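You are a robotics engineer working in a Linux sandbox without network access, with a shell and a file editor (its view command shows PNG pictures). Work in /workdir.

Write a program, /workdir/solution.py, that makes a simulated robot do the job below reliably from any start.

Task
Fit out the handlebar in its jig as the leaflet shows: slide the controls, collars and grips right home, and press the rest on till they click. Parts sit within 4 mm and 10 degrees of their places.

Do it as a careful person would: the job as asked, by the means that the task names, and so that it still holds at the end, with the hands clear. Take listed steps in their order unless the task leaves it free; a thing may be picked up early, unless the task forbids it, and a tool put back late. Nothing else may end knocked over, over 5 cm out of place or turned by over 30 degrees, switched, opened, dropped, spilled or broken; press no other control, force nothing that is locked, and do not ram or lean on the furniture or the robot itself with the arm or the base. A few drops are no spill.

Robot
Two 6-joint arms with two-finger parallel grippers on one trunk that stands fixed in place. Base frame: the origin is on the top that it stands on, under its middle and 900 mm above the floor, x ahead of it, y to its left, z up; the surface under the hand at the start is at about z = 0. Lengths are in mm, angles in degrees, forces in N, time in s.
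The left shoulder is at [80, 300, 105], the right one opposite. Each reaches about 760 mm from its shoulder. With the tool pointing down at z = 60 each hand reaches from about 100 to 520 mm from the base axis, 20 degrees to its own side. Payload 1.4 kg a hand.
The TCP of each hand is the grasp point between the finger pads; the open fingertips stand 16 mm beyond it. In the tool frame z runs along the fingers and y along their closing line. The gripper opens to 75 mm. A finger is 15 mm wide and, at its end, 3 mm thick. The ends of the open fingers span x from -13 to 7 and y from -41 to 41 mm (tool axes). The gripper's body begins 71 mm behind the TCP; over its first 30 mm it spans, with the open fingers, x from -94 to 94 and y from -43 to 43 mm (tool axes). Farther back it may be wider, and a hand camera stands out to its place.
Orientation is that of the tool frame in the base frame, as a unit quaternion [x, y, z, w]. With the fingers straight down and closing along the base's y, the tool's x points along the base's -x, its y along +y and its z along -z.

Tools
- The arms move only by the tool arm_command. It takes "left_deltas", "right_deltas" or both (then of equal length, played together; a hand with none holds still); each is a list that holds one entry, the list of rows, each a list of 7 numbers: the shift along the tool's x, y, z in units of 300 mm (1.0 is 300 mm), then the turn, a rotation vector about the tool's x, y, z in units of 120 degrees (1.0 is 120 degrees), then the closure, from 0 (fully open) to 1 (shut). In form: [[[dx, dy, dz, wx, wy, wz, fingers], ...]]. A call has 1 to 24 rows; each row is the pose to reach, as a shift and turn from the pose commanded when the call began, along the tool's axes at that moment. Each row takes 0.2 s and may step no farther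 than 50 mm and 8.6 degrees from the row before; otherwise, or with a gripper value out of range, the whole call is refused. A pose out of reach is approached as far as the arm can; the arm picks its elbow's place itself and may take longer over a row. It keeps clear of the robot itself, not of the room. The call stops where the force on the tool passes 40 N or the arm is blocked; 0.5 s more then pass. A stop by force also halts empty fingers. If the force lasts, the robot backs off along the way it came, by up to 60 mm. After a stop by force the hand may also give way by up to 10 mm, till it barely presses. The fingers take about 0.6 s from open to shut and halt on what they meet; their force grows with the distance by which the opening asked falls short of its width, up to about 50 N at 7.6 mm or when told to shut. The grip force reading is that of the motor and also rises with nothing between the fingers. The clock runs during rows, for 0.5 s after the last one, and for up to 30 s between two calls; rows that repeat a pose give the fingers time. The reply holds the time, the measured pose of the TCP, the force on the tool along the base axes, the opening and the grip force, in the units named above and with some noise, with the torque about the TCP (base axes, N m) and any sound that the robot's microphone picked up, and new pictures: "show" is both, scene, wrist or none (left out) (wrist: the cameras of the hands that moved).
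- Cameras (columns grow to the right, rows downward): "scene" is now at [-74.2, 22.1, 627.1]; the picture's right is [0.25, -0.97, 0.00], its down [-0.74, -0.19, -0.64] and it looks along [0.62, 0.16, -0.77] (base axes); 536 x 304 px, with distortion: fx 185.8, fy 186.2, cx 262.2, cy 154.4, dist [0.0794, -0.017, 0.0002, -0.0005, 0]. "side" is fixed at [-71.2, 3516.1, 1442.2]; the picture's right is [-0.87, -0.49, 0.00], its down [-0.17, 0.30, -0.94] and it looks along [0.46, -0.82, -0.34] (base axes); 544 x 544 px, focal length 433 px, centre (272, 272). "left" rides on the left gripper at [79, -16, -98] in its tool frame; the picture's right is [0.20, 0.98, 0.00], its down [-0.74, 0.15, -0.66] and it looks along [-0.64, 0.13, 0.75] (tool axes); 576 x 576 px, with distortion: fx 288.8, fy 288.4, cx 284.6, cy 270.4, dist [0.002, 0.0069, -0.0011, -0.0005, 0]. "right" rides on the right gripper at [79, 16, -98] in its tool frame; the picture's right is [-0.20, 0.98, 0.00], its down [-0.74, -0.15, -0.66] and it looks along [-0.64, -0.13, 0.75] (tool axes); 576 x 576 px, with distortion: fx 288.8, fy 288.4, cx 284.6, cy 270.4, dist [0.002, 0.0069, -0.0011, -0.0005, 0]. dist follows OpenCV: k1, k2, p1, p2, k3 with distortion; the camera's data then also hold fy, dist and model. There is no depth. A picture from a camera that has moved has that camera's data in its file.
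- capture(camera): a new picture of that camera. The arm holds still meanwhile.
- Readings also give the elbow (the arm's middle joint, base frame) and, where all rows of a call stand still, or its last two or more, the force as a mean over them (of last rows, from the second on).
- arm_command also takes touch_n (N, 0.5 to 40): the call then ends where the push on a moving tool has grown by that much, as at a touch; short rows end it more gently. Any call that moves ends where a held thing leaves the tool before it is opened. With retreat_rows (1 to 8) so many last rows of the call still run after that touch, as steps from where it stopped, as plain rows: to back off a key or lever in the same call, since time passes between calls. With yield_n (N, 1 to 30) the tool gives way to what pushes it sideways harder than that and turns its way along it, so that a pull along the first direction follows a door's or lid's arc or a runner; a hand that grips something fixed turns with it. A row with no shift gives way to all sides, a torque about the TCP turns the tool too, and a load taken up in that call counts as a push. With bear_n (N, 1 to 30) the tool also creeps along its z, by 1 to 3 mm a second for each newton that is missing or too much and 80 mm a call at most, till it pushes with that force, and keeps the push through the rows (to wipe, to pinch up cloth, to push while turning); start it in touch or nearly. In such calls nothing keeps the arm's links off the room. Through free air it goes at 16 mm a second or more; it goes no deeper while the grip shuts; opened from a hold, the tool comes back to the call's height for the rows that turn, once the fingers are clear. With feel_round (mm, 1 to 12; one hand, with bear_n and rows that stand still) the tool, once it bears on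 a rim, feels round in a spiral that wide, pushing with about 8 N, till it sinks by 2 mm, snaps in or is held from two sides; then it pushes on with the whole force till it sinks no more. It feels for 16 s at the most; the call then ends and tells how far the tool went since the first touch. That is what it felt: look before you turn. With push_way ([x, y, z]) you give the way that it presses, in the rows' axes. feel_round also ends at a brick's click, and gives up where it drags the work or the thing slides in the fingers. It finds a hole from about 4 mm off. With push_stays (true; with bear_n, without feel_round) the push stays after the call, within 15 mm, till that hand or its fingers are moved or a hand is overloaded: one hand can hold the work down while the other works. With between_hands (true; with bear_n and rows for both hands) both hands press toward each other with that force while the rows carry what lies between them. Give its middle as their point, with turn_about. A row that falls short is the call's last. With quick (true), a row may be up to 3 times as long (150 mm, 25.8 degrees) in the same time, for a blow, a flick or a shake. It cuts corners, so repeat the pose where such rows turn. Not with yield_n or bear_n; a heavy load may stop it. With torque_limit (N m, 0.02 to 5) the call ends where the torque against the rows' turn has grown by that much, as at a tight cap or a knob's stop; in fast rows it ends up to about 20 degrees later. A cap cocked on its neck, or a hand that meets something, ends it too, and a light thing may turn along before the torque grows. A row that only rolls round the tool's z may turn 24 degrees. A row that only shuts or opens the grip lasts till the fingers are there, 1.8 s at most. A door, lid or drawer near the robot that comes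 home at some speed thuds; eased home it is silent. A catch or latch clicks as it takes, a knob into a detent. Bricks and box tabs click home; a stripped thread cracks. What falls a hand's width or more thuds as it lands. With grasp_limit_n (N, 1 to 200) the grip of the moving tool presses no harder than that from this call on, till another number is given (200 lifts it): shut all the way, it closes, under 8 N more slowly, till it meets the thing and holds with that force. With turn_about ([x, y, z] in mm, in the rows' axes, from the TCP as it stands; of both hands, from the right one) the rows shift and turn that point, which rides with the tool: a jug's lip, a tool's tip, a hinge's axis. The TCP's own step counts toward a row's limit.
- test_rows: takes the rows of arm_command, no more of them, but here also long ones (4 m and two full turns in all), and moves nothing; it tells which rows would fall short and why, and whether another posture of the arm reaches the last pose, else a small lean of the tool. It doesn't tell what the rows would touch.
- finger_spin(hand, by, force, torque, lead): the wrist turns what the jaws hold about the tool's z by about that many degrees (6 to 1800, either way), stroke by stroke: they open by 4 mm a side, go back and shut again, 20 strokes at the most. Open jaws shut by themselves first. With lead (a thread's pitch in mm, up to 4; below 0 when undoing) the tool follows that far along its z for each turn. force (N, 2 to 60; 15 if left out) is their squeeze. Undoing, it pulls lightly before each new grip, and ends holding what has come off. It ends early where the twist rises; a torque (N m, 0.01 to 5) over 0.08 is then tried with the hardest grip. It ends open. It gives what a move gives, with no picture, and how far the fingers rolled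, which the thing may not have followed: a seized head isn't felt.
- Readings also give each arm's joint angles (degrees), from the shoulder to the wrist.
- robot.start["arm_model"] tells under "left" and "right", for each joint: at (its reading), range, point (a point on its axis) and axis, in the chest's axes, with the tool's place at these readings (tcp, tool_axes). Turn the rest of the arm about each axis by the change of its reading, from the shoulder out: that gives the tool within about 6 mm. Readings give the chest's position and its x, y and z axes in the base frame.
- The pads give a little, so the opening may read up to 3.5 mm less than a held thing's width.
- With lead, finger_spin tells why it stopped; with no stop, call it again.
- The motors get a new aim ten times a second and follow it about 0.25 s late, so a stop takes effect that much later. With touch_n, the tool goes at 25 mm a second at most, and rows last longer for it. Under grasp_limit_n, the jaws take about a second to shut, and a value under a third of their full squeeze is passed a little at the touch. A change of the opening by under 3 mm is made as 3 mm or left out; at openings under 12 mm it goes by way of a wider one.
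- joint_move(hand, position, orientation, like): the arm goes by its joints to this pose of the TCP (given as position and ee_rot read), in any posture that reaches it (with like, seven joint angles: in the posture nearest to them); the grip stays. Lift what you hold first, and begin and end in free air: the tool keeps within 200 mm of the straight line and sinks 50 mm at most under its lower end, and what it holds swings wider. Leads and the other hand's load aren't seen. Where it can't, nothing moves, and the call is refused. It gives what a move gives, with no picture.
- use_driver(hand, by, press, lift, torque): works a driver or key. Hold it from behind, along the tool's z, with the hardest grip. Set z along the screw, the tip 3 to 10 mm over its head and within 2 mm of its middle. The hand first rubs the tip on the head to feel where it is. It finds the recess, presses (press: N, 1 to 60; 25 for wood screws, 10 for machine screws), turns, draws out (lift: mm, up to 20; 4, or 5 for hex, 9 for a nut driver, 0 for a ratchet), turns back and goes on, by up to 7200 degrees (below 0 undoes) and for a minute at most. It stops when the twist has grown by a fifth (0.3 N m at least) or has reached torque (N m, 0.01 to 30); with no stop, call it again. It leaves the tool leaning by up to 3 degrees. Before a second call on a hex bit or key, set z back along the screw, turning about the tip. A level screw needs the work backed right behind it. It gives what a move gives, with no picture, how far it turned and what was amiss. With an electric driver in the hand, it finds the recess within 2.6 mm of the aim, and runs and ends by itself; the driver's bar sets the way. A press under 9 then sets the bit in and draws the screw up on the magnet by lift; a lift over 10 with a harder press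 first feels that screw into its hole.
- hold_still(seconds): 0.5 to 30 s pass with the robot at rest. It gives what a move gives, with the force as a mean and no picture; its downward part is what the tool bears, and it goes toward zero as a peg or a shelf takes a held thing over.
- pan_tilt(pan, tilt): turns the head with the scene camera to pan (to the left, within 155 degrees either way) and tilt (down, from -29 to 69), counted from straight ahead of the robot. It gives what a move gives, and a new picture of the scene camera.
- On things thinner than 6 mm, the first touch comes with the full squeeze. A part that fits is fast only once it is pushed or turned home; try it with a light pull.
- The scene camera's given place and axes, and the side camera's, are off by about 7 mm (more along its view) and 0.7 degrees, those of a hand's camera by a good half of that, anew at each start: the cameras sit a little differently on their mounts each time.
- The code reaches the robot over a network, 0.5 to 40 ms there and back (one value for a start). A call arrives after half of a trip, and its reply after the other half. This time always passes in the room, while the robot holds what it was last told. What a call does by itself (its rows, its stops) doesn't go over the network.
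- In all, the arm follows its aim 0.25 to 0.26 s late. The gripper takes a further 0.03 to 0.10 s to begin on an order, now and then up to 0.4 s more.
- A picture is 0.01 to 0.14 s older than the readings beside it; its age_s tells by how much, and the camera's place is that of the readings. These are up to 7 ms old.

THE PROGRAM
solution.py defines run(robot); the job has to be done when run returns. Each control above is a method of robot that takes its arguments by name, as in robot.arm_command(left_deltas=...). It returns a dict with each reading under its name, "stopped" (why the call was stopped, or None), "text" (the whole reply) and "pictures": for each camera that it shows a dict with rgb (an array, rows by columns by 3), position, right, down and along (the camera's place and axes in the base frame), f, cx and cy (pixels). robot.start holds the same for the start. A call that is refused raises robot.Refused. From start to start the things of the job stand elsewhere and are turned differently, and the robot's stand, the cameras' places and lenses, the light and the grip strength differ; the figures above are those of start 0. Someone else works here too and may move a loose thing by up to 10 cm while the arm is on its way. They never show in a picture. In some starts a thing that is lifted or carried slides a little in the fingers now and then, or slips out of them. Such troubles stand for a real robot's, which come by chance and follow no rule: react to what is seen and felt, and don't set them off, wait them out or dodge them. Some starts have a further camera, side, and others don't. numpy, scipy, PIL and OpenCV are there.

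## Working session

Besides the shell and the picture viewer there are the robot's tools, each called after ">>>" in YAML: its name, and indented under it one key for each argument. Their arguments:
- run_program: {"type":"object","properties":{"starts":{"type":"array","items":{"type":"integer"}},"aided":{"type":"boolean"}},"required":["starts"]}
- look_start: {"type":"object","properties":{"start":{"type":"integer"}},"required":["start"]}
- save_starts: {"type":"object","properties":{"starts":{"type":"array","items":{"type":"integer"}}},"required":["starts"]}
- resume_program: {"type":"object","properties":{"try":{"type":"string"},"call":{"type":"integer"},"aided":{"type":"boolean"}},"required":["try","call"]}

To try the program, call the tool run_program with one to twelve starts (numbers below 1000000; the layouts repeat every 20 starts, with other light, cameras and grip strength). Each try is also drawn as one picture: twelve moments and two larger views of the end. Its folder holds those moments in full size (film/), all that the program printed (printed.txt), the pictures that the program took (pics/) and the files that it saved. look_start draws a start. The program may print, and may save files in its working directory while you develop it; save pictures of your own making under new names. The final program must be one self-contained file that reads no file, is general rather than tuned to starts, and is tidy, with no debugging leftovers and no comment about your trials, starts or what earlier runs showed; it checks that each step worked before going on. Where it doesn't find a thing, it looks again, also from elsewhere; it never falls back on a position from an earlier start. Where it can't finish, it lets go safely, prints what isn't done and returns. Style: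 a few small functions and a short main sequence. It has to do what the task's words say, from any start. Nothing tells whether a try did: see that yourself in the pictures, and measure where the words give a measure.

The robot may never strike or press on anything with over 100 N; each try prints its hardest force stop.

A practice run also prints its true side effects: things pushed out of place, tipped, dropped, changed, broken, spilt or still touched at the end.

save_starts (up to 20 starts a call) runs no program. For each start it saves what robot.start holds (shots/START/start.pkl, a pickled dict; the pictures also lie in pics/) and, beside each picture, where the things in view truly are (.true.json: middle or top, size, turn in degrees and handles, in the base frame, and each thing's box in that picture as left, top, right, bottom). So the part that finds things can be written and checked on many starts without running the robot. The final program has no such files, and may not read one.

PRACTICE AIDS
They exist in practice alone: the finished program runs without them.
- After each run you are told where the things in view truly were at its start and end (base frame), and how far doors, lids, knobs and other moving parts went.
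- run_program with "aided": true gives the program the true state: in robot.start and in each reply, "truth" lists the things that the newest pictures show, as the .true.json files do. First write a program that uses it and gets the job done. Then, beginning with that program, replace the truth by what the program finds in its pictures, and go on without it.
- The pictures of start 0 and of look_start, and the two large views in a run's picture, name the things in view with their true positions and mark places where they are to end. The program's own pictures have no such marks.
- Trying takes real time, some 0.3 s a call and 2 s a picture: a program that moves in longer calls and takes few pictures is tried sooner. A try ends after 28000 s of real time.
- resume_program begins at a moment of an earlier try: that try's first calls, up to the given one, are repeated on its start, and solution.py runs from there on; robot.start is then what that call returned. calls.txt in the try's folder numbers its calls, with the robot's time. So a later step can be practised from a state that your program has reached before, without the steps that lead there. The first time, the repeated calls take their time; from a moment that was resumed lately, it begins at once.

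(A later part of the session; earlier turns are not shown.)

```bash
cd /workdir; cat src/f_job.py
```

```text
# ---------------------------------------------------------------- moving among the things

HOVER = 32           # height over its hold from which the hand comes down on a part
LOOKOUTS = [(-25, 170, 81, -75, 30), (-30, 100, 111, -10, 22), (-20, 230, 96, 0, 20), (-15, 300, 55, -10, 15)]


def station(arm, x, y, z, yaw, lean):
    """A pose of the tool; y and yaw count toward the arm's own side."""
    return pose((x, y * arm.outward, z)) @ pointing(yaw * arm.outward, lean)


def before_leaflet(points):
    return AHEAD + (points[..., 2] - MAT) / 5 - points[..., 0]


def motor_gap(arm, T):
    """The gap between the leaflet and the motor that stands out from the wrist, away from the arm's foot."""
    away = (carry(T, WRIST) - carry(arm.base, arm.foot[:3, 3])) * (1, 1, 0)
    motor = carry(T, WRIST) + 54 * unit(away - away @ T[:3, 2] * T[:3, 2])
    return before_leaflet(motor) - 35 if LEAFLET[0] - 30 < motor[1] < LEAFLET[1] + 30 else np.inf


def clearances(arm, tools, opening, tree):
    """For each tool pose the least gap, up to 20 mm, between the hand with what it holds and anything else.

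    The place of the hand's body is less surely known than that of the fingers, so it keeps a margin.
    """
    solids = hand(opening) + [(CAMERA, arm.mount)] + ([(arm.held.shape, arm.hold)] if arm.held else [])
    points = np.concatenate([carry(T, shape.skin[::5 if shape is PALM else 2]) for shape, T in solids])
    margins, points = 3 * (points[:, 2] < -60), np.array([carry(T, points) for T in tools])
    gaps = tree.query(points, distance_upper_bound=24)[0] - margins, points[..., 2] - MAT, before_leaflet(points)
    return np.minimum(np.min(gaps, axis=(0, 2)), [motor_gap(arm, T) for T in tools]).clip(max=20)


def travel(arm, goal, parts):
    """Takes the tool to the goal by the first way that is clear: direct, or up, over and down."""
    def over(q, height, ahead):
        T = arm.tool(q)
        return arm.joints(pose((min(T[0, 3], ahead), T[1, 3], max(T[2, 3], height)), T[:3, :3]), q)
    end, tree, ways = arm.joints(goal), obstacles(parts, arm.held), []
    for height, ahead in [(height, x) for height in (MAT, -20, 20, 50, 80, 110) for x in (AHEAD, 70)]:
        stops = [arm.q, over(arm.q, height, ahead), over(end, height, ahead), end]
        path = np.concatenate([arm.line(first, last) for first, last in zip(stops, stops[1:])])
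        tools = np.array([arm.tool(q) for q in path])
        gaps = clearances(arm, tools, max(arm.opening, arm.asked), tree)
        wanted = np.min([gaps[i] + norm(tools[:, :3, 3] - tools[i, :3, 3], axis=1) / 4 for i in (0, -1)], 0)
        ways.append((np.maximum(wanted.clip(max=18) - 1 - gaps, 0).sum(), gaps, path))
        if ways[-1][0] == 0:
            break
    _, gaps, path = min(ways, key=lambda way: way[0])
    if gaps.min() < min(gaps[0], gaps[-1], 8) - 3:
        raise Setback("there is no clear way for the hand")
    arm.follow(path, np.where(gaps < 17, 12, 30))


def withdraw(arm):
    arm.move(shifted(arm.tool(), UP * 25 - arm.tool()[:3, 2] * 15))


def park(arms, parts):
    for arm in arms:
        goal = arm.base @ station(arm, 230, 340, 180, -20, 20)
        if not arm.held and norm(between(arm.tool(), goal)[:3]) > 30:
            travel(arm, goal, parts)


# ---------------------------------------------------------------- finding everything

def locate(arm):
    """Looks for the jig from high up, from one place after another. Returns the view that shows it."""
    arm.move(arm.base @ station(arm, 230, 300, 190, 0, 20), pace=25)
    for y in (50, 170, -40, 290):
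        arm.move(arm.base @ station(arm, 215, y, 205, -20, 25), pace=30)
        view = View(arm)
        find_jig(arm, view)
        if arm.located:
            see_jig(arm, view, [])
            return view
    raise Setback("the jig is not to be seen")


def tour(arm, parts, ahead, aside):
    views = [] if arm.located else [locate(arm)]
    for x, y, *rest in LOOKOUTS:
        travel(arm, station(arm, x + ahead, y + aside, *rest), parts)
        views.append(look(arm, parts))
    park([arm], parts)
    return views


def survey(arms, parts):
    """Finds the parts whose places aren't known, the coloured ones first; for any that is missing it looks again."""
    views = []
    for ahead, aside in ((0, 0), (35, 35), (80, 0)):
        views += [view for arm in arms for view in tour(arm, parts, ahead, aside)]
        for part in sorted(parts, key=lambda part: part.grey):
            if part.pose is None and not find(part, views, parts, 0) and ahead:
                find(part, views, parts, 180)
            if part.pose is not None and part.found_at is None:
                part.found_at = part.levelled()
        if all(part.pose is not None for part in parts):
            return


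# ---------------------------------------------------------------- picking

def plan_hold(arm, part, parts):
    """Merit, number and goal of the hold that leaves the most room at both ends, and a view of the part.

    The goal is its home; but a part that was moved into a corner first goes back to where it was found.
    """
    def room(T, away, opening, enough):
        gap = np.interp(min(arm.leeway(T), arm.leeway(shifted(T, away))), (-2, 3, 22), (0, 1, 20))
        if gap > 0:
            gap = min(gap, clearances(arm, [T, shifted(T, away)], opening, tree).min())
        return np.clip(gap / enough, 0, 1) ** 2

    def in_view(T, at):
        eye = inv(T @ arm.mount)
        blockers = [(shape, eye @ there) for shape, there in scenery(parts, part)]
        return 1.1 - hidden(carry(eye @ at, part.shape.skin[::5]), blockers).mean()
    tree, plans, lying = obstacles(parts, part), [(0, 0, part.home)], part.levelled()
    for rank, (hold, width) in enumerate(choices := part.choices()):
        start, end, opening = lying @ hold, part.home @ hold, gape(width, part.slack)
        liking = np.exp(-rank / len(choices) / 2 - 2 * part.shunned.count((arm, rank)))
        merit = liking * room(start, UP * HOVER, opening, 7)
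        merit = merit and merit * in_view(shifted(start, UP * HOVER), lying) * in_view(start, lying)
        if merit and part.due and (part.caught or rank < len(part.holds)):
            fitting = room(end, -part.way * (part.entry + 15), gape(width, 8), 5) * in_view(end, part.home) ** 3
            strain = min(arm.leeway(end, part.way * 28 * part.clicks) - 5, 0) / 3
            plans.append((merit * fitting * np.exp(strain), rank, part.home))
        if merit and (part.astray() or not part.due):
            for yaw in (0, 45, -45, 90, -90):
                goal = part.found_at @ turn("z", yaw)
                plans.append((merit * room(goal @ hold, UP * HOVER, opening, 4) / (5 + abs(yaw) / 3), rank, goal))
    return max(plans, key=lambda plan: plan[0])


def reach_for(arm, part, parts):
    """Brings the fingers round the part; they come down once they are seen to be above it. Returns the hold."""
    merit, rank, part.goal = plan_hold(arm, part, parts)
    if not merit:
        part.forget()
        raise Setback(f"there is no room to take the {part.name}")
    hold, arm.width = part.choices()[rank]
    arm.work, arm.asked, part.pose = part, gape(arm.width, part.slack), part.levelled()
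    planned = part.pose
    part.shunned.append((arm, rank))
    travel(arm, shifted(part.pose @ hold, UP * HOVER), parts)
    for _ in range(3):
        if not see_part(arm, part, part.unsure(7, 10), parts) and not part.engaged():
            part.forget()
            raise Setback(f"the {part.name} is not where it was")
        if not part.cradled and norm(between(planned, part.pose)[:3]) > 10:
            raise Setback(f"the {part.name} has been moved")
        above = shifted(part.pose @ hold, UP * HOVER)
        off = norm(between(arm.tool(), above)[:3])
        if off > 2.5:
            arm.move(above, pace=6, shake=1.3 * (off > 4))
        if off < 7:
            break
    for attempt in range(3):
        arm.move(part.pose @ hold, pace=6, shake=1.3 * (attempt > 1 or part.round))
        see_part(arm, part, part.unsure(2.5, 3), parts)
        off = norm(between(arm.tool(), part.pose @ hold)[:3])
        if off < (1.4 if part.round else 2):
            break
    if off > 5:
        raise Setback(f"the hand does not get to the {part.name}")
    return hold


def pick(arm, part, parts):
    hold = reach_for(arm, part, parts)
    arm.grip(arm.width - 2.5 if part.soft else 0)
    if not -5 < arm.opening - arm.width < 1.6:
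        part.forget()
        raise Setback(f"the fingers missed the {part.name}")
    part.shunned.pop()
    arm.held, arm.hold = part, inv(arm.tool()) @ part.pose
    arm.hold[1, 3] = inv(hold)[1, 3]
    if not part.engaged():
        part.taken_at = part.taken_at if part.presses else part.levelled()
        arm.move(shifted(arm.tool(), UP * HOVER))
    look(arm, parts)


def lay_down(arm, place, parts):
    part = arm.held
    travel(arm, shifted(place, UP * HOVER) @ inv(arm.hold), parts)
    align(arm, shifted(place, UP * 15), parts)
    play(pushing(arm, place, -UP, 4), wait=2)
    arm.release()
    part.pose = place
    withdraw(arm)


def back_up(arm, part, parts):
    """Sets the shut fingertips on a part that sits in its socket and only lacks its click."""
    hold = reach_for(arm, part, parts)
    if not part.engaged():
        raise Setback(f"the {part.name} has come off")
    play({arm: arm.course(arm.way_to(shifted(part.pose @ hold, 7 * part.way)), 2)}, wait=2)


# ---------------------------------------------------------------- fitting

def align(arm, target, parts):
    """Brings the held part to the target in free air, by eye."""
    part = arm.held
    for attempt in range(4):
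        arm.move(target @ inv(arm.hold), pace=6, shake=1.5 * (attempt > 0))
        look(arm, parts)
        miss = carry(part.pose, part.nose) - carry(target, part.nose)
        if norm(np.cross(miss, part.way)) < 1 and norm(between(part.pose, target)[3:]) < 0.035:
            return


def pushing(arm, target, force, pace, shake=0.0):
    """The course that takes the held part toward the target, pushing with this force."""
    return {arm: arm.course(arm.way_to(target @ inv(arm.hold)), pace, force, shake)}


def thread(arm, part, parts):
    """Puts the held part over the bar's end. Later tries aim at places round the first."""
    aim = carry(turn("y", 137 * part.tries), UP * 1.3 * np.sqrt(part.tries % 8))
    aim -= UP * 0.5 * (part.shape in (COLLAR, GRIP, CAP))
    on = shifted(part.before_home(max(part.entry - 6, 0)), aim)
    align(arm, shifted(part.before_home(part.entry + 7), aim), parts)
    play(pushing(arm, on, 0 * UP, 4))
    play(pushing(arm, on, 2 * part.way, 6, shake=1.6), wait=2)
    if part.clicks:
        play(pushing(arm, shifted(part.home, -2 * UP), 2.5 * part.way - 1.5 * UP, 3, shake=1.5), wait=2)


def insert(arm, part, parts):
    """Dips an edge of the held part past the socket's rim, draws it against the rim's wall and sets the part level.

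    Then it tugs the part aside, which takes it off the rim if it isn't in.
    """
    def dipped(edge):
        slope, nose = np.minimum(1.5 / foot, 0.12) * edge, carry(part.home, part.nose)
        return pose(nose + UP * (RIM - 1.5)) @ twist((0, 0, 0, -slope[1], slope[0], 0)) @ pose(-nose) @ part.home

    def room(edge):
        T = shifted(dipped(edge), UP * 6) @ inv(arm.hold)
        return min(arm.leeway(T) - 3, clearances(arm, [T], arm.opening, tree)[0])
    foot, tree = part.shape.skin[part.shape.skin[:, 2] < part.nose[2] + 0.1, :2].max(0), obstacles(parts, part)
    back, aside = unit(arm.tool()[:2, :2].T)
    edges = [-1.4 * back, 1.4 * back] if part.round else [(1, 1), (1, -1), (-1, 1), (-1, -1)]
    edges = sorted(edges, key=room, reverse=True)
    edge = edges[part.tries % max(sum(room(edge) > 0 for edge in edges), 1)]
    T, wall = dipped(edge), np.r_[edge, 0] * (-1 if part.shape is COVER else 1)
    short = shifted(T, -wall * (3.5 if part.round else 2.5))
    align(arm, shifted(short, UP * 11), parts)
    play(pushing(arm, shifted(short, -1.5 * UP), 0 * UP, 3), wait=1)
    play(pushing(arm, shifted(T, wall), 2.2 * wall - 2.2 * UP, 4, shake=1.5))
    play(pushing(arm, part.before_home(1.2), wall - 4 * UP, 3, shake=1.6))
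    aside = np.r_[aside, 0] * np.copysign(1, aside @ wall[:2])
    play(pushing(arm, shifted(part.before_home(1.2), 3 * aside), 1.5 * aside - 2.5 * UP, 3, shake=1.5), wait=1)


def has_caught(part, view):
    """Whether the held part is on the bar, or has stayed in its fitting; the view tells little along its ray."""
    if not part.clicks:
        return part.shortfall() < part.entry - 3.5
    miss, ray = part.pose[:3, 3] - part.before_home(1.3)[:3, 3], unit(part.pose[:3, 3] - view.camera[:3, 3])
    return norm(np.cross(miss, ray)) < 2.8 and abs(miss @ ray) < 6 and (miss[2] < 2.6 or part.tries > 2)


def engage(arm, part, parts):
    """Gets the held part on the bar or into its socket. If that fails, a part that is easily put back is laid down."""
    part.caught = False
    travel(arm, part.before_home(part.entry + 20) @ inv(arm.hold), parts)
    look(arm, parts)
    for _ in range(4):
        (thread if part.on_bar else insert)(arm, part, parts)
        part.tries += 1
        if part.heard >= 1:
            part.pose, part.caught = part.home, True
        else:
            part.caught = has_caught(part, look(arm, parts))
        if part.engaged():
            return
        part.caught = False
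    if (part.soft or not part.cradled) and not part.presses:
        arm.move(shifted(arm.tool(), -15 * part.way))
        lay_down(arm, part.taken_at, parts)
    raise Setback(f"the {part.name} does not go on")


def slide(arm, part, parts):
    """Slides the held part along the bar till it is home, pushing harder where it sticks."""
    force = 2
    while force < 13:
        left = part.shortfall()
        goal = max(left - (14 if left > part.entry - 10 else 48), 0)
        force = force if goal else max(force, 5)
        play(pushing(arm, part.before_home(goal), force * part.way, 8, shake=1.5 * (force > 2)), wait=2)
        look(arm, parts)
        if not goal and part.shortfall() < 1.8:
            return
        if not goal or part.shortfall() > (left + goal) / 2:
            force += 2.5
    if not part.seated():
        raise Setback(f"the {part.name} sticks on the bar")


def clicked(step):
    return sum(part.heard for part in step) >= sum(part.clicks for part in step)


def bear(arms, force):
    """Pushes the held parts on, in step with each other. The arms bear over 26 N only briefly, and then stop."""
    courses = {arm: arm.course([arm.q], 6 if 0 < force < 30 else 20, force * arm.work.way) for arm in arms}
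    count = max(map(len, courses.values()))
    with suppress(Setback):
        play({arm: np.linspace(arm.aim, course[-1], count + 1)[1:] for arm, course in courses.items()}, wait=2)


def press(arms, step):
    """Presses the held parts harder and harder till they click, and lets the arms unbend again."""
    for force in (11, 16, 21, 26, 31, 35, 39):
        if not clicked(step):
            bear(arms, force)
    bear(arms, 0)
    bear(arms, 0)


def let_go(arm, part, parts):
    """Opens the fingers, draws back, and looks where the part sits."""
    arm.release()
    withdraw(arm)
    see_part(arm, part, part.unsure(2.5, 3), parts)


def fit(arms, step, parts):
    """Fits the parts of a step, one for each of these arms, going on from wherever they are."""
    for arm, part in zip(arms, step):
        if not arm.held:
            (back_up if part.engaged() and not part.on_bar else pick)(arm, part, parts)
        if part.goal is not part.home:
            return lay_down(arm, part.goal, parts)
        if not part.engaged():
            engage(arm, part, parts)
    if part.clicks:
        press(arms, step)
    else:
        slide(arm, part, parts)
    if not (clicked(step) or part.on_bar):
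        part.presses += 1
        part.caught = bool(arm.held) and part.presses > 1 and has_caught(part, look(arm, parts))
        if arm.held and not part.caught:
            raise Setback(f"the {part.name} does not click")
    for arm, part in zip(arms, step):
        part.pose = part.home
        let_go(arm, part, parts)
    if not (clicked(step) and all(part.seated() for part in step)):
        raise Setback(f"the {step[0].name} is not home")
    for part in step:
        part.pose, part.fitted = part.at_rest(), True


def straighten(arm, part, parts):
    """Turns the drooping brake lever up in the play of its ring and lets it down wedged. Returns its tilt then."""
    hold, arm.width = part.holds[0]
    arm.work, arm.asked, goal = None, gape(arm.width, 16), part.at_rest() @ hold
    travel(arm, shifted(goal, UP * HOVER), parts)
    for height in (HOVER, 0, 0):
        look(arm, parts)
        arm.move(shifted(goal, UP * height), pace=6)
    arm.grip(0, newtons=7)
    start = arm.tool()
    for angle, push, shake in ((-8, 2, 1.2), (0, 3, 0)):
        play({arm: arm.course(arm.way_to(turn("y", angle) @ start), 1, np.array([push, 0, -1]), shake)}, wait=1)
    arm.release()
    withdraw(arm)
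    T, _ = look(arm, parts).measure(part.shape, part.at_rest(), part.unsure(2.5, 3), scenery(parts, part))
    return np.degrees(np.arccos(T[2, 2]))
```

```bash
cd /workdir; cat src/g_main.py; cat src/b_things.py
```

```text
# ---------------------------------------------------------------- the job

def hand_for(part, arms, parts):
    """The arm at the part's end of the bar; for the other parts the arm that holds it, or that can take it best."""
    if part.on_bar:
        return max(arms, key=lambda arm: arm.outward * part.home[1, 3])
    return max(arms, key=lambda arm: np.inf if arm.held is part else plan_hold(arm, part, parts)[0])


def recover(arm, parts):
    """Frees the hand after a setback. It keeps hold of a part, and stays where that part is already on."""
    arm.stand()
    if arm.held:
        with suppress(Setback):
            look(arm, parts)
    if not arm.held:
        arm.grip(max(arm.asked, gape(arm.width, 10)))
    if not (arm.held and arm.held.engaged()):
        withdraw(arm)


def persist(arms, step, parts):
    """Does one step, and after a setback goes on from how things stand."""
    team = []
    for _ in range(12):
        try:
            for arm in team:
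                recover(arm, parts)
            if any(part.pose is None for part in step):
                park(arms, parts)
                survey([arm for arm in arms if not arm.held], parts)
            if any(part.pose is None for part in step):
                break
            team = [hand_for(part, arms, parts) for part in step]
            park([arm for arm in arms if arm not in team], parts)
            fit(team, step, parts)
            if all(part.fitted or not part.due for part in step):
                return
        except Setback as setback:
            print(f"Setback: {setback}.")
    raise Setback(f"the {step[0].name} could not be {'found' if step[0].pose is None else 'fitted'}")


def clear_way(arms, parts):
    """Looks for the loose parts again. One that was moved to where the bar's parts will overhang it is carried back."""
    for part in parts:
        part.pose = part.pose if part.cradled else None
    with suppress(Setback):
        park(arms, parts)
        survey(arms, parts)
    overhang = cKDTree(np.concatenate([carry(part.home, part.shape.skin)[:, :2] for part in parts if part.on_bar]))
    for part in parts:
        if part.astray() and overhang.query(part.pose[:2, 3])[0] < 60:
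            if any(plan_hold(arm, part, parts)[0] for arm in arms):
                persist(arms, [part], parts)


def put_away(arm, parts):
    """Frees the hand of a part that could not be fitted: it stays on the jig, or goes back to where it lay."""
    recover(arm, parts)
    if arm.held and not arm.held.engaged():
        lay_down(arm, arm.held.taken_at, parts)
    if arm.held:
        arm.release()
        withdraw(arm)


def run(robot):
    parts = leaflet()
    arms = [Arm(robot, side, parts) for side in ("right", "left")]
    arms[0].other, arms[1].other = arms[::-1]
    lever = next(part for part in parts if part.shape is BRAKE)
    with suppress(Setback):
        survey(arms, parts)
    try:
        for step in steps(parts) * 2:
            if lever in step and not lever.due:
                clear_way(arms, parts)
            for part in step:
                part.due = True
            if not all(part.fitted for part in step):
                persist(arms, step, parts)
        park(arms[:1], parts)
        for _ in range(3):
            if straighten(arms[1], lever, parts) < 9.4:
                break
    except Setback as setback:
        print(f"Giving up: {setback}.")
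        for arm in arms:
            with suppress(Setback):
                put_away(arm, parts)
    with suppress(Setback):
        park(arms, parts)
    missing = [part.name for part in parts if not part.fitted]
    print("Not fitted: " + ", ".join(missing) if missing else "All parts are fitted.")


# ---------------------------------------------------------------- the hand, the jig and the parts

def finger(side):
    sections = [(-69, 0, 0, 3, 0), (-69, -94, 6.3, 3, 27), (-58, -90, 6.3, 3, 26), (-45, -60.3, 6.3, 3.1, 19),
                (-10.3, -28.6, 6.3, 0.8, 6.7), (16, -5.4, 6.7, -0.1, 2.6), (16, 0, 0, 1, 0)]
    return Shape(loft([[(x1, side * (gap + thick), z), (x0, side * (gap + thick), z), (x0, side * gap, z),
                        (x1, side * gap, z)][::side] for z, x0, x1, gap, thick in sections]))


FINGERS = {side: finger(side) for side in (1, -1)}
PALM = Shape(box(-94, 8, 50, -101, -62), lathe([(0, -210), (38, -210), (38, -101), (0, -101)], (-44, 0, 0)))
CAMERA = Shape(box(-13, 13, 13, -24, 2))
FINGERTIP, FINGER_CORNER, WRIST = pose((0.6, 0, 16)), pose((6, 0, 16)), np.array([-44, 0, -166])


def fingers(opening):
    return [(shape, pose((0, side * opening / 2, 0))) for side, shape in FINGERS.items()]


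def hand(opening):
    return fingers(opening) + [(PALM, np.eye(4))]


MAT = -82.0          # height of the mat under the bar
TABLE = -94.0        # height of the table that the mat's board and the robot stand on
AHEAD = 178.0        # foot of the leaflet, which leans back by 1 in 5
LEAFLET = -250, 170  # its right and its left edge
TUBE_END = 208.0     # end of the bar's tube, out of which a tapered plug stands
BAR_END = 210.0
RIM = 5.2            # height of the rims round the sockets

JIG = Shape(
    rounded_box(-51.5, 42, 34, -19.3, 12, 2),
    rounded_box(42, 82, 54, -9.5, -4.5, 1.5),
    lathe([(0, -TUBE_END), (11, -TUBE_END), (11, TUBE_END), (0, TUBE_END)], axis="y", start=np.arccos(8.5 / 11)),
    lathe([(0, -BAR_END), (8.1, -BAR_END), (9.3, -TUBE_END)], axis="y"),
    lathe([(9.3, TUBE_END), (8.1, BAR_END), (0, BAR_END)], axis="y"),
    lathe([(0, -56), (15, -56), (15, -34)], axis="y"),
    lathe([(15, 34), (15, 56), (0, 56)], axis="y"),
    oblong([(28.1, 23.1, 12), (28.1, 23.1, 16.3), (25.9, 20.9, 16.3), (25.9, 20.9, 12)], (6, 0, 0)),
    oblong([(10.2, 10.2, -4.5), (10.2, 10.2, 0.3), (7.8, 7.8, 0.3), (7.8, 7.8, -4.5)], (67, 0, 0)),
    lathe([(9.7, 12), (9.7, 16.3), (7.8, 16.3), (7.8, 12)], (-40, 0, 0)),
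    *[lathe([(9.7, -4.5), (9.7, -0.6), (7.7, -0.6), (7.7, -4.5)], (66.8, y, 0)) for y in (42, -42)],
    *[box(-0.3, 12.3, 1.1, 11, 12.2, y) for y in (-6, -2, 2, 6)])

BACKDROP = Shape(box(-33, 33, 33, MAT, -19),             # the jig's post and the leaflet
                 loft([[(x + 3, LEAFLET[1], z), (x, LEAFLET[1], z), (x, LEAFLET[0], z), (x + 3, LEAFLET[0], z)]
                       for x, z in ((AHEAD - 4, MAT), (AHEAD + 46, MAT + 250))]))

BAR_DOTS = np.array([(0, side * y, 8.5) for side in (1, -1) for y in range(65, 205, 27)])
JIG_COLOURS = [(BAR_DOTS, (1.05, 1.05, 1.1)),
               (np.r_[BAR_DOTS[::2] + (24, 0, 0), BAR_DOTS[1::2] - (24, 0, 8)], (0.53, 0.67, 0.75)),
               (np.array([(x, y, 12) for x in (-45, -20, 5, 30) for y in (-28, 28)]), (0.56, 0.59, 0.64))]


def rubber(width):
    """A grip that the fingers have squashed to this width."""
    quads, edges, sides = tube(16.3, 12.6, 50)
    scale = (np.clip(width / 32.4, 0.7, 1), 1, 1)
    return Shape((quads * scale, edges * scale, sides))


RING, FOOT = tube(15.7, 12.1, 8.8, flat=9.7), box(-7.6, 7.6, 7.6, -25.6, -14.5)
SWITCH = Shape(RING, FOOT, box(-24.1, -12.9, 8.4, -3.1, 13.6), box(-24, -13.9, 5.7, 13.6, 18.5))
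BELL = Shape(lathe(dome(18.6, 18.8, 23.7, 34.5)), RING, FOOT, box(-26.8, -10, 3.9, 11.8, 14.6))
THROTTLE = Shape(RING, FOOT, box(-35.3, -14.5, 8.6, -8.3, -3.8))
BRAKE = Shape(rod([(37.3, 4.6, 1.6), (45.2, 31.4, 1.6), (40.1, 71.2, 1.6), (42.1, 104, 1.6)], 4.6),
              RING, box(14.5, 41.9, 7.5, -5.1, 4.6), FOOT)
COLLAR = Shape(tube(15.7, 11.9, 4.8))
GRIP = rubber(32.4)
CAP = Shape(lathe([(0, 0), (12.7, 0), (12.7, -7), (15.9, -7), (15.9, 5), (14, 7), (0, 7)], axis="y"))
DISPLAY = Shape(box(-19.9, -13.7, 15.3, 13, 13.8), box(-24.7, 24.7, 19.9, 0, 13.7), box(-21.7, 21.7, 16.8, 13, 13.75))
COVER = Shape(oblong([(29, 24.2, 16.1), (29, 24.2, 0), (31.9, 26.9, 0), (31.9, 26.9, 16.5), (23, 18.1, 16.5),
                      (23, 18.1, 16.1), (29, 24.2, 16.1), (29, 24.2, 0)]))
KEY = Shape(lathe([(0, 0), (6.95, 0), (6.95, 13.35), (5.4, 14), (0, 14)]))
LAMP = Shape(lathe([(0, -16), (11.2, -16), (15.8, -12), (15.8, 14.9), (13.2, 16), (0, 16)], axis="x"),
             box(-6.8, 6.8, 6.8, -23, -14))
SIGNAL = Shape(lathe(dome(10.1, 6.1, 16, 22.7)), lathe([(0, 0.5), (5.6, 0.5), (5.6, 6.1)]))


class Part:
    """A part with the colours of its first solids, its place, its height over the mat, and the holds that it allows."""

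    def __init__(self, name, shape, colours, home, height, holds):
        self.name, self.shape, self.colours, self.home, self.holds = name, shape, colours, home, holds
        self.lying = pose((0, 0, MAT + height))
        self.on_bar = norm(home[[0, 2], 3]) < 1
        self.way = np.array([0, -np.sign(home[1, 3]), 0]) if self.on_bar else -UP
        self.entry = TUBE_END - abs(home[1, 3]) - shape.skin[:, 1].min() if self.on_bar else RIM
        along = self.way @ home[:3, :3]
        self.nose = along * (shape.skin @ along).max()
        self.soft, self.round, self.clicks = shape is GRIP, shape in (KEY, SIGNAL), shape is CAP or not self.on_bar
        self.cradled, self.spins = shape not in (DISPLAY, COVER, KEY), np.array([1, 1, 0.01 if self.round else 1])
        self.slack, self.grey = 16 if self.on_bar else 12, np.ptp(colours[0]) < 0.1
        self.pose, self.found_at, self.taken_at, self.goal = None, None, None, home
        self.due, self.caught, self.fitted = False, False, False
        self.tries, self.presses, self.heard, self.shunned = 0, 0, 0, []

    def unsure(self, mm, degrees):
        """Covariance of its pose where it rests. The brake lever's weight tips it; a round part shows no spin."""
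        if self.engaged():
            return doubt(1 + 1.5 * abs(self.way), self.spins * (3, 3 + 5 * (self.shape is BRAKE), 3))
        return doubt((mm, mm, 1), self.spins * (0.7, 0.7 + 5 * (self.shape is BRAKE), degrees))

    def levelled(self):
        """Its pose with the scatter of the measurement taken out, where it is in its fitting or on the mat."""
        if self.engaged():
            return self.before_home(1 if self.clicks else self.shortfall())
        if self.pose[2, 3] > self.lying[2, 3] + 20:
            return self.pose
        return pose((*self.pose[:2, 3], 0)) @ turn("z", 0 if self.round else heading(self.pose)) @ self.lying

    def before_home(self, distance):
        return shifted(self.home, -self.way * distance)

    def at_rest(self):
        """Its pose once it is fitted: a ring hangs in its play, and the brake lever droops."""
        height = -0.6 * (not self.clicks) if self.on_bar else 0.6
        return shifted(self.home, UP * height) @ turn("y", 10 * (self.shape is BRAKE))

    def shortfall(self):
        """How far it still has to go along its way."""
        return (self.home[:3, 3] - self.pose[:3, 3]) @ self.way

    def engaged(self):
        """Whether the bar or its socket has caught it, and it is still there."""
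        if not self.caught or self.pose is None:
            return False
        return self.shortfall() < self.entry + 3 and norm(np.cross(self.pose[:3, 3] - self.home[:3, 3], self.way)) < 7

    def forget(self):
        """Drops its pose, so that it is looked for again, unless it is caught in its place."""
        self.pose = self.pose if self.engaged() else None

    def seated(self):
        return norm(self.pose[:3, 3] - self.home[:3, 3]) < 4

    def astray(self):
        """Whether it lies loose, away from where it was first found."""
        loose = self.pose is not None and not (self.cradled or self.caught)
        return loose and norm(self.pose[:3, 3] - self.found_at[:3, 3]) > 10

    def choices(self):
        """The ways to take it, with makeshift ones if it is astray; or to set the shut fingers on it for its click."""
        (x, y, top), leans = self.shape.skin.max(0), (0, 15, 30, -15, 45)
        if self.astray():
            return self.holds + [hold for roll in (0, 10, -10) for end in (0, 1, -1) for hold in
                                 holds((0, end * (y - 5), 8), 2 * x, [-90, 90], leans, roll)
                                 + holds((end * (x - 5), 0, 8), 2 * y, [0], leans, roll)]
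        if not (self.clicks and self.engaged()):
            return self.holds
        if self.on_bar:
            return holds((0, 5.5, -4), 31.4, [-90], [20, 14])
        return holds((0, 0, top + 5), 0, range(0, 360, 30), [6, 12, 18], by=FINGER_CORNER)


def holds(place, width, yaws, leans, roll=0, by=FINGERTIP):
    """Poses of the tool that bring its fingertips to a place in a part's frame, with the widths held, best first."""
    return [(pose(place) @ pointing(yaw, lean, roll) @ inv(by), width) for lean in leans for yaw in yaws]


def leaflet():
    """The parts in the leaflet's order."""
    def pair(name, shape, colours, y, hold):
        return [Part(f"{side} {name}", shape, colours, turn("z", yaw) @ pose((0, y, 0)), 16.6, hold)
                for side, yaw in (("right", 180), ("left", 0))]
    leans, round_about = (10, 15, 20, 25, 30, 0), range(-120, 121, 15)
    iron, steel = (0.38, 0.4, 0.43), (0.64, 0.66, 0.7)
    return [
        Part("light switch", SWITCH, [(0.17, 0.36, 0.58)], pose((0, -65, 0)), 26,
             holds((-4.2, 0, -6), 39.8, [90], [20, 25, 30], 2)),
        Part("bell", BELL, [(0.72, 0.61, 0.3)], pose((0, 65, 0)), 26, holds((0, 0, 18.7), 37.2, [-90], [15])),
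        Part("throttle", THROTTLE, [(0.68, 0.14, 0.09)], pose((0, -83, 0)), 26,
             holds((-10, 0, -12), 51.4, [90], [38])),
        Part("brake lever", BRAKE, [(0.8, 0.82, 0.85), iron, steel], pose((0, 83, 0)), 26,
             holds((13.3, -0.6, -7.5), 58.8, [-90], [36, 34])),
        *pair("collar", COLLAR, [(0.14, 0.48, 0.29)], 97, holds((0, 2, -3), 31.4, [-90], [30, 20, 10])),
        *pair("grip", GRIP, [(0.62, 0.39, 0.21)], 152, holds((0, 0, -7), 32.6, [-90], [20])),
        *pair("end cap", CAP, [(0.54, 0.13, 0.08)], BAR_END,
              holds((0, 4.3, -3.5), 31.4, [-90], [18, 13]) + holds((0, 4.3, -1.5), 31.4, [-90], [16])),
        Part("display", DISPLAY, [(0.48, 0.91, 0.63)], pose((6, 0, 12)), 0.4,
             holds((0, 0, 10.7), 49.6, [-90], leans, 2.5) + holds((0, 0, 10.7), 49.6, [90], leans, -2.5)
             + holds((0, 0, 10.3), 39.8, [0, 180], leans)),
        Part("cover", COVER, [(0.99, 0.62, 0.43)], pose((6, 0, 12)), 1,
             holds((0, 0, 7), 53.8, [0, 180], leans) + holds((0, 0, 7), 63.8, [-90, 90], leans)),
        Part("key", KEY, [(0.31, 0.62, 0.45)], pose((-40, 0, 12)), 1.7,
             holds((0, 0, 10), 13.6, round_about, leans[:4])),
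        Part("lamp", LAMP, [(0.16, 0.17, 0.18)], pose((67, 0, 18.5)), 24,
             holds((0, 0, -5), 32, [-90, 90], leans) + holds((0, 0, -6), 31.6, [0, 180], leans)),
        *[Part(f"{side} signal", SIGNAL, [(0.92, 0.74, 0.37)], pose((66.8, y, -4.5)), 1.2,
               holds((0, 0, 9.3), 19.2, round_about, leans[:5])) for side, y in (("right", -42), ("left", 42))]]


def steps(parts):
    """The parts one by one, but the end caps together: pressed against each other, they don't push the jig along."""
    caps = [part for part in parts if part.shape is CAP]
    return [caps if part in caps else [part] for part in parts if part is not caps[1]]
```

```bash
cd /workdir; cat src/e_looking.py; cat src/c_picture.py
```

```text
# ---------------------------------------------------------------- looking

FIELD = np.dstack(np.mgrid[-110:170:4, -440:440:4])      # where things are looked for


def scenery(parts, but=None):
    return [(JIG, np.eye(4))] + [(part.shape, part.pose) for part in parts if part.pose is not None and part is not but]


def obstacles(parts, but):
    return cKDTree(np.concatenate([carry(T, shape.skin) for shape, T in scenery(parts, but)]))


class View(Picture):
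    """A new picture of an arm's camera, with the camera's pose in the world."""

    def __init__(self, arm):
        super().__init__(play({arm: [arm.aim]}, wait=1, show="wrist")["pictures"][arm.side])
        self.camera = arm.tool() @ arm.mount
        self.hand = [(shape, inv(arm.mount) @ T) for shape, T in hand(arm.opening)]

    def blockers(self, things):
        return self.hand + [(shape, inv(self.camera) @ T) for shape, T in things]

    def shown(self, shape, T, things):
        """How much of the outline of a shape at T is in plain view."""
        return len(self.visible([(shape, np.eye(4))], inv(self.camera) @ T, self.blockers(things))[0])

    def measure(self, shape, guess, spread, things):
        """The pose of a shape near the guess, and how well the picture bears it out."""
        T, _, quality = self.fit([(shape, np.eye(4))], inv(self.camera) @ guess, spread, self.blockers(things))
        return self.camera @ T, quality


def coverage(views, maps, points, yaws):
    """For each yaw and each place of the field, the mean of the views' maps (value, weight) at the points."""
    votes = np.zeros((len(yaws), *FIELD.shape[:2], 2), np.float32)
    for point in points:
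        level, plane = np.dstack([FIELD, np.full(FIELD.shape[:2], point[2])]), 0
        for view, values in zip(views, maps):
            seen = carry(inv(view.camera), level).astype(np.float32)
            weight = (seen[..., 2:] > 30) / (1 + (seen[..., 2:] / 300) ** 4) / len(points)
            plane = plane + weight * cv2.remap(values, view.project(seen).astype(np.float32), None, cv2.INTER_LINEAR)
        for layer, yaw in zip(votes, yaws):
            layer += np.roll(plane, -np.int32(np.round(carry(turn("z", yaw), point)[:2] / 4)), (0, 1))
    return votes[..., 0] / (votes[..., 1] + 0.3)


def spot(views, colours, width, lying, yaws, things, count):
    """Scores and poses at which a thing's points fall best on their colours; the first yaw is the likeliest."""
    masks = [view.uncovered(view.blockers(things)) for view in views]
    apart = abs((yaws[:, None] - yaws + 180) % 360 - 180)
    score, found = (1 - apart[0] / 600)[:, None, None], []
    for points, colour in colours:
        maps = [np.dstack([view.likeness(colour, width) * mask, mask]) for view, mask in zip(views, masks)]
        score = score * coverage(views, maps, carry(lying, points), yaws) ** (1 / len(colours))
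    for _ in range(count):
        k, i, j = np.unravel_index(score.argmax(), score.shape)
        found.append((score[k, i, j], pose((*FIELD[i, j], 0)) @ turn("z", yaws[k]) @ lying))
        score[apart[k] <= 30, max(i - 4, 0):i + 5, max(j - 4, 0):j + 5] = 0
    return found


def find_jig(arm, view):
    """Moves the world's origin to the jig, if the picture shows it."""
    yaws = np.array(sorted(range(-40, 41, 4), key=abs))
    fits = [view.measure(JIG, T, doubt(10, 3), []) for _, T in spot([view], JIG_COLOURS, 301, np.eye(4), yaws, [], 4)]
    T, quality = max(fits, key=lambda fit: fit[1])
    if quality > 0.55 and view.shown(JIG, T, []) > 300:
        origin = pose((*T[:2, 3], 0)) @ turn("z", heading(T))
        arm.base, arm.located = inv(origin) @ arm.base, True


def find(part, views, parts, turned):
    """Looks for the part on the mat, by its colours and then by its outline. Returns whether it is there."""
    things, best, part.pose = scenery(parts, part) + [(BACKDROP, np.eye(4))] * int(part.grey), 0, None
    yaws = heading(part.home) + turned + np.array(sorted(range(-90, 91, 15), key=abs))
    colours = [(skin[RANDOM.choice(len(skin), 24)], colour) for skin, colour in zip(part.shape.skins, part.colours)]
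    width, others = 2 * max(int(np.ptp(part.shape.skins[0], axis=0).min()), 8) + 5, obstacles(parts, part)
    for score, guess in spot(views, colours, width, part.lying, yaws, things, 40):
        if score < max(0.12, 1.1 * best):
            break
        if others.query(carry(guess, part.shape.skin.mean(0)))[0] < 6:
            continue
        nearest = sorted(views, key=lambda view: -view.shown(part.shape, guess, things))[:3]
        fits = [view.measure(part.shape, guess, part.unsure(5, 10), things) for view in nearest]
        weights = np.array([quality ** 4 + 1e-6 for _, quality in fits])
        quality = np.average([quality for _, quality in fits], weights=weights)
        merit = score * quality ** 2 * (0.3 if part.on_bar and guess[1, 3] * part.way[1] > 60 else 1)
        if quality > 0.5 and merit > best:
            part.pose, best = guess @ twist(np.average([between(guess, T) for T, _ in fits], 0, weights)), merit
    return part.pose is not None


def see_jig(arm, view, parts):
    """Corrects the arm's flaws by the view, if it shows enough of the jig and the parts that are fitted."""
    fixed = scenery([part for part in parts if part.fitted])
    loose = view.blockers(scenery([part for part in parts if not part.fitted])[1:])
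    if len(view.visible(fixed, inv(view.camera), loose)[0]) > 120:
        arm.learn(view, fixed, loose)
    view.camera = arm.tool() @ arm.mount


def see_held(arm, view, parts):
    """Corrects the hold on the part in the hand, which may have slid down. A small part's size tells no distance."""
    def measured(mm, degrees, way, more):
        spread = doubt(mm, degrees * part.spins / (4 if part.round else 1)) + more * np.outer(way, way)
        vague = spread + 30 * part.round * np.outer(ray, ray)
        T, quality = view.measure(rubber(arm.opening) if part.soft else part.shape, guess, vague, scenery(parts, part))
        return guess @ twist(spread @ inv(vague) @ between(guess, T)), quality
    part, guess = arm.held, arm.tool() @ arm.hold
    ray = np.r_[unit(carry(inv(guess), view.camera[:3, 3]) - part.shape.skin.mean(0)), 0, 0, 0]
    near, far = measured(1.2, 1.5, ray, -1.2), measured(3.5, 7, np.r_[guess[2, :3], 0, 0, 0], 40)
    T, quality = far if far[1] > near[1] + 0.2 else near
    if arm.opening < arm.width - 8 or (part.soft and quality < 0.3):
        arm.held = None
        part.forget()
        raise Setback(f"the {part.name} slipped out of the fingers")
    part.pose = T if quality > 0.45 else guess
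    arm.hold = inv(arm.tool()) @ part.pose


def look(arm, parts):
    """Takes a view and learns from it where the hand and the part in it are."""
    view = View(arm)
    if arm.held:
        arm.held.pose = arm.tool() @ arm.hold
    see_jig(arm, view, parts)
    if arm.held:
        see_held(arm, view, parts)
    return view


def see_part(arm, part, spread, parts):
    """Takes a view and measures a part that is not in the hand. Returns False if the view shows that it is gone."""
    view, others = look(arm, parts), scenery(parts, part)
    T, quality = view.measure(part.shape, part.levelled(), spread, others)
    if quality > 0.45:
        part.pose = T
    return quality > 0.45 or view.shown(part.shape, part.levelled(), others) < 20


# ---------------------------------------------------------------- pictures

class Picture:
    """An undistorted picture of a hand camera. Poses and points are in the camera's axes."""

    def __init__(self, shot):
        self.f = np.array([shot["f"], shot.get("fy", shot["f"])])
        self.centre = np.array([shot["cx"], shot["cy"]]) - 0.5
        self.size = shot["rgb"].shape[1::-1]
        K = np.array([[self.f[0], 0, self.centre[0]], [0, self.f[1], self.centre[1]], [0, 0, 1]])
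        maps = cv2.initUndistortRectifyMap(K, np.array(shot.get("dist", np.zeros(5))), None, K, self.size, cv2.CV_32FC1)
        self.rgb = cv2.remap(shot["rgb"], *maps, cv2.INTER_CUBIC, borderMode=cv2.BORDER_REPLICATE)
        tone = cv2.GaussianBlur(np.sqrt(self.rgb.astype(np.float32) + 10), (0, 0), 0.7)
        self.gx, self.gy = cv2.Scharr(tone, -1, 1, 0) / 32, cv2.Scharr(tone, -1, 0, 1) / 32
        xx, yy, xy = (self.gx ** 2).sum(2), (self.gy ** 2).sum(2), (self.gx * self.gy).sum(2)
        grain = np.dstack([xx - yy, 2 * xy]) / (xx + yy + 0.1)[..., None]
        self.grain = {blur: cv2.GaussianBlur(grain, (0, 0), blur) for blur in (4, 2, 1)}

    def project(self, points):
        return points[..., :2] / np.maximum(points[..., 2:], 1e-3) * self.f + self.centre

    def likeness(self, colour, width):
        """How like the colour each pixel is, in patches up to this width. The brightest grey is taken for white."""
        rgb, colour = cv2.GaussianBlur(self.rgb.astype(np.float32), (0, 0), 1) + 8, np.float32(colour)
        rgb /= rgb[rgb.min(2) >= np.percentile(rgb.min(2), 85)].mean(0)
        value = rgb.max(2)
        tint = ((rgb / value[..., None] - colour / colour.max()) ** 2).sum(2)
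        like = np.exp(-tint / 0.07 - np.log(value / colour.max()) ** 2 / 0.3)
        return cv2.morphologyEx(like, cv2.MORPH_TOPHAT, np.ones((width, width)))

    def uncovered(self, blockers):
        """1 for each pixel that shows none of the blockers, else 0."""
        mask = np.ones(self.size[::-1], np.float32)
        for shape, T in blockers:
            quads = carry(T, shape.quads[shape.facing(inv(T)[:3, 3])])
            for quad in np.int32(self.project(quads[(quads[..., 2] > 5).all(1)]).round()):
                cv2.fillConvexPoly(mask, quad, 0)
        return mask

    def visible(self, group, T, others):
        """Outline points of a group of (shape, pose) at T that are in plain view, with the edges' normals."""
        placed, found = [(shape, T @ at) for shape, at in group], []
        for shape, at in placed:
            points, ways = shape.outline(inv(at)[:3, 3], 3.5 / self.f[0])
            found.append(np.c_[carry(at, points), ways @ at[:3, :3].T])
        found = np.concatenate(found)
        pixels = self.project(found[:, :3])
        found = found[(found[:, 2] > 30) & ((pixels > 5) & (pixels < np.subtract(self.size, 6))).all(1)]
        points, ways = np.hsplit(found[~hidden(found[:, :3], placed + others)], 2)
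        along = unit(ways[:, :2] * points[:, 2:] - points[:, :2] * ways[:, 2:])
        return carry(inv(T), points), np.c_[-along[:, 1], along[:, 0]]

    def slopes(self, points, normals, T):
        """How many pixels each point moves along its normal as T shifts and turns."""
        seen = carry(T, points)
        slope = normals * self.f / seen[:, 2:]
        slope = np.c_[slope, -(slope * seen[:, :2]).sum(1) / seen[:, 2]] @ T[:3, :3]
        return np.c_[slope, np.cross(points, slope)]

    def search(self, points, normals, T, spread):
        """The pose within the spread round T at which most points fall on edges of their own direction."""
        keep, root = slice(None, None, 1 + len(points) // 200), np.linalg.cholesky(spread)
        points, (a, b), J = points[keep], normals[keep].T, self.slopes(points, normals, T)[keep] @ root
        moves = np.concatenate([np.tile(np.eye(3)[:, None], (1, len(points), 1)), np.cross(np.eye(3)[:, None], points)])
        moves, best = root.T @ (moves @ T[:3, :3].T).reshape(6, -1), np.zeros((1, 6))
        for blur, jitter, share in ((4, 30, 1.1), (4, 4, 0.5), (2, 2, 0.5), (2, 1, 0.5), (1, 0.7, 0.5), (1, 0.4, 0.5)):
            steps = np.linalg.cholesky(inv(np.eye(6) / share ** 2 + J.T @ J / len(J) / jitter ** 2))
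            tries = np.r_[best, best[RANDOM.integers(len(best), size=1000)] + RANDOM.normal(size=(1000, 6)) @ steps.T]
            pixels = self.project(np.float32(carry(T, points) + (tries @ moves).reshape(len(tries), -1, 3)))
            grain = cv2.remap(self.grain[blur], np.float32(pixels), None, cv2.INTER_LINEAR)
            score = (grain[..., 0] * (a * a - b * b) + grain[..., 1] * 2 * a * b).mean(1) - 0.003 * (tries ** 2).sum(1)
            best = tries[np.argsort(-score)[:60]]
        return T @ twist(root @ best[0])

    def nearest_edges(self, pixels, normals, reach):
        """How far along each normal the likeliest edge lies, and its strength."""
        steps = np.arange(-np.ceil(reach) - 1, np.ceil(reach) + 1.5)
        places = (pixels[:, None] + steps[:, None] * normals[:, None]).astype(np.float32)
        gx, gy = (cv2.remap(g, places, None, cv2.INTER_LINEAR) for g in (self.gx, self.gy))
        a, b = normals.T[..., None, None]
        strength = np.maximum(norm(gx * a + gy * b, axis=2) - norm(gx * b - gy * a, axis=2), 0)
        before, here, after = strength[:, :-2], strength[:, 1:-1], strength[:, 2:]
        offset = steps[1:-1] + np.clip((before - after) / np.minimum(2 * (before - 2 * here + after), -1e-9), -1, 1)
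        merit = ((here >= before) & (here > after)) * np.sqrt(here) * np.exp(-(offset / reach) ** 2)
        best = np.arange(len(pixels)), merit.argmax(1)
        return offset[best], here[best] * (merit[best] > 0)

    def fit(self, group, guess, spread, others):
        """Pose of a rigid group, its covariance, and the share of its outline that the picture bears out."""
        T, prior = guess, inv(spread)
        for stage, reach in enumerate((None, 4, 3, 2, 2, 1.5, 1.5)):
            if stage in (0, 1, 4):
                shown = self.visible(group, T, others)
                if len(shown[0]) >= 12:
                    points, normals = shown
                elif stage == 0:
                    return guess, spread, 0.0
            if reach is None:
                T = self.search(points, normals, T, spread)
                continue
            pixels = self.project(carry(T, points))
            offset, strength = self.nearest_edges(pixels, normals, reach)
            for _ in range(3):
                miss = offset + ((pixels - self.project(carry(T, points))) * normals).sum(1)
                J = self.slopes(points, normals, T)
                weight = np.minimum(strength / 0.3, 1) / (1 + (3 * miss / reach) ** 2) / 2
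                information = prior + J.T @ (J * weight[:, None])
                T = T @ twist(np.linalg.solve(information, J.T @ (weight * miss) + prior @ between(T, guess)))
        return T, inv(information), np.mean((abs(miss) < 1) & (strength > 0.1))
```

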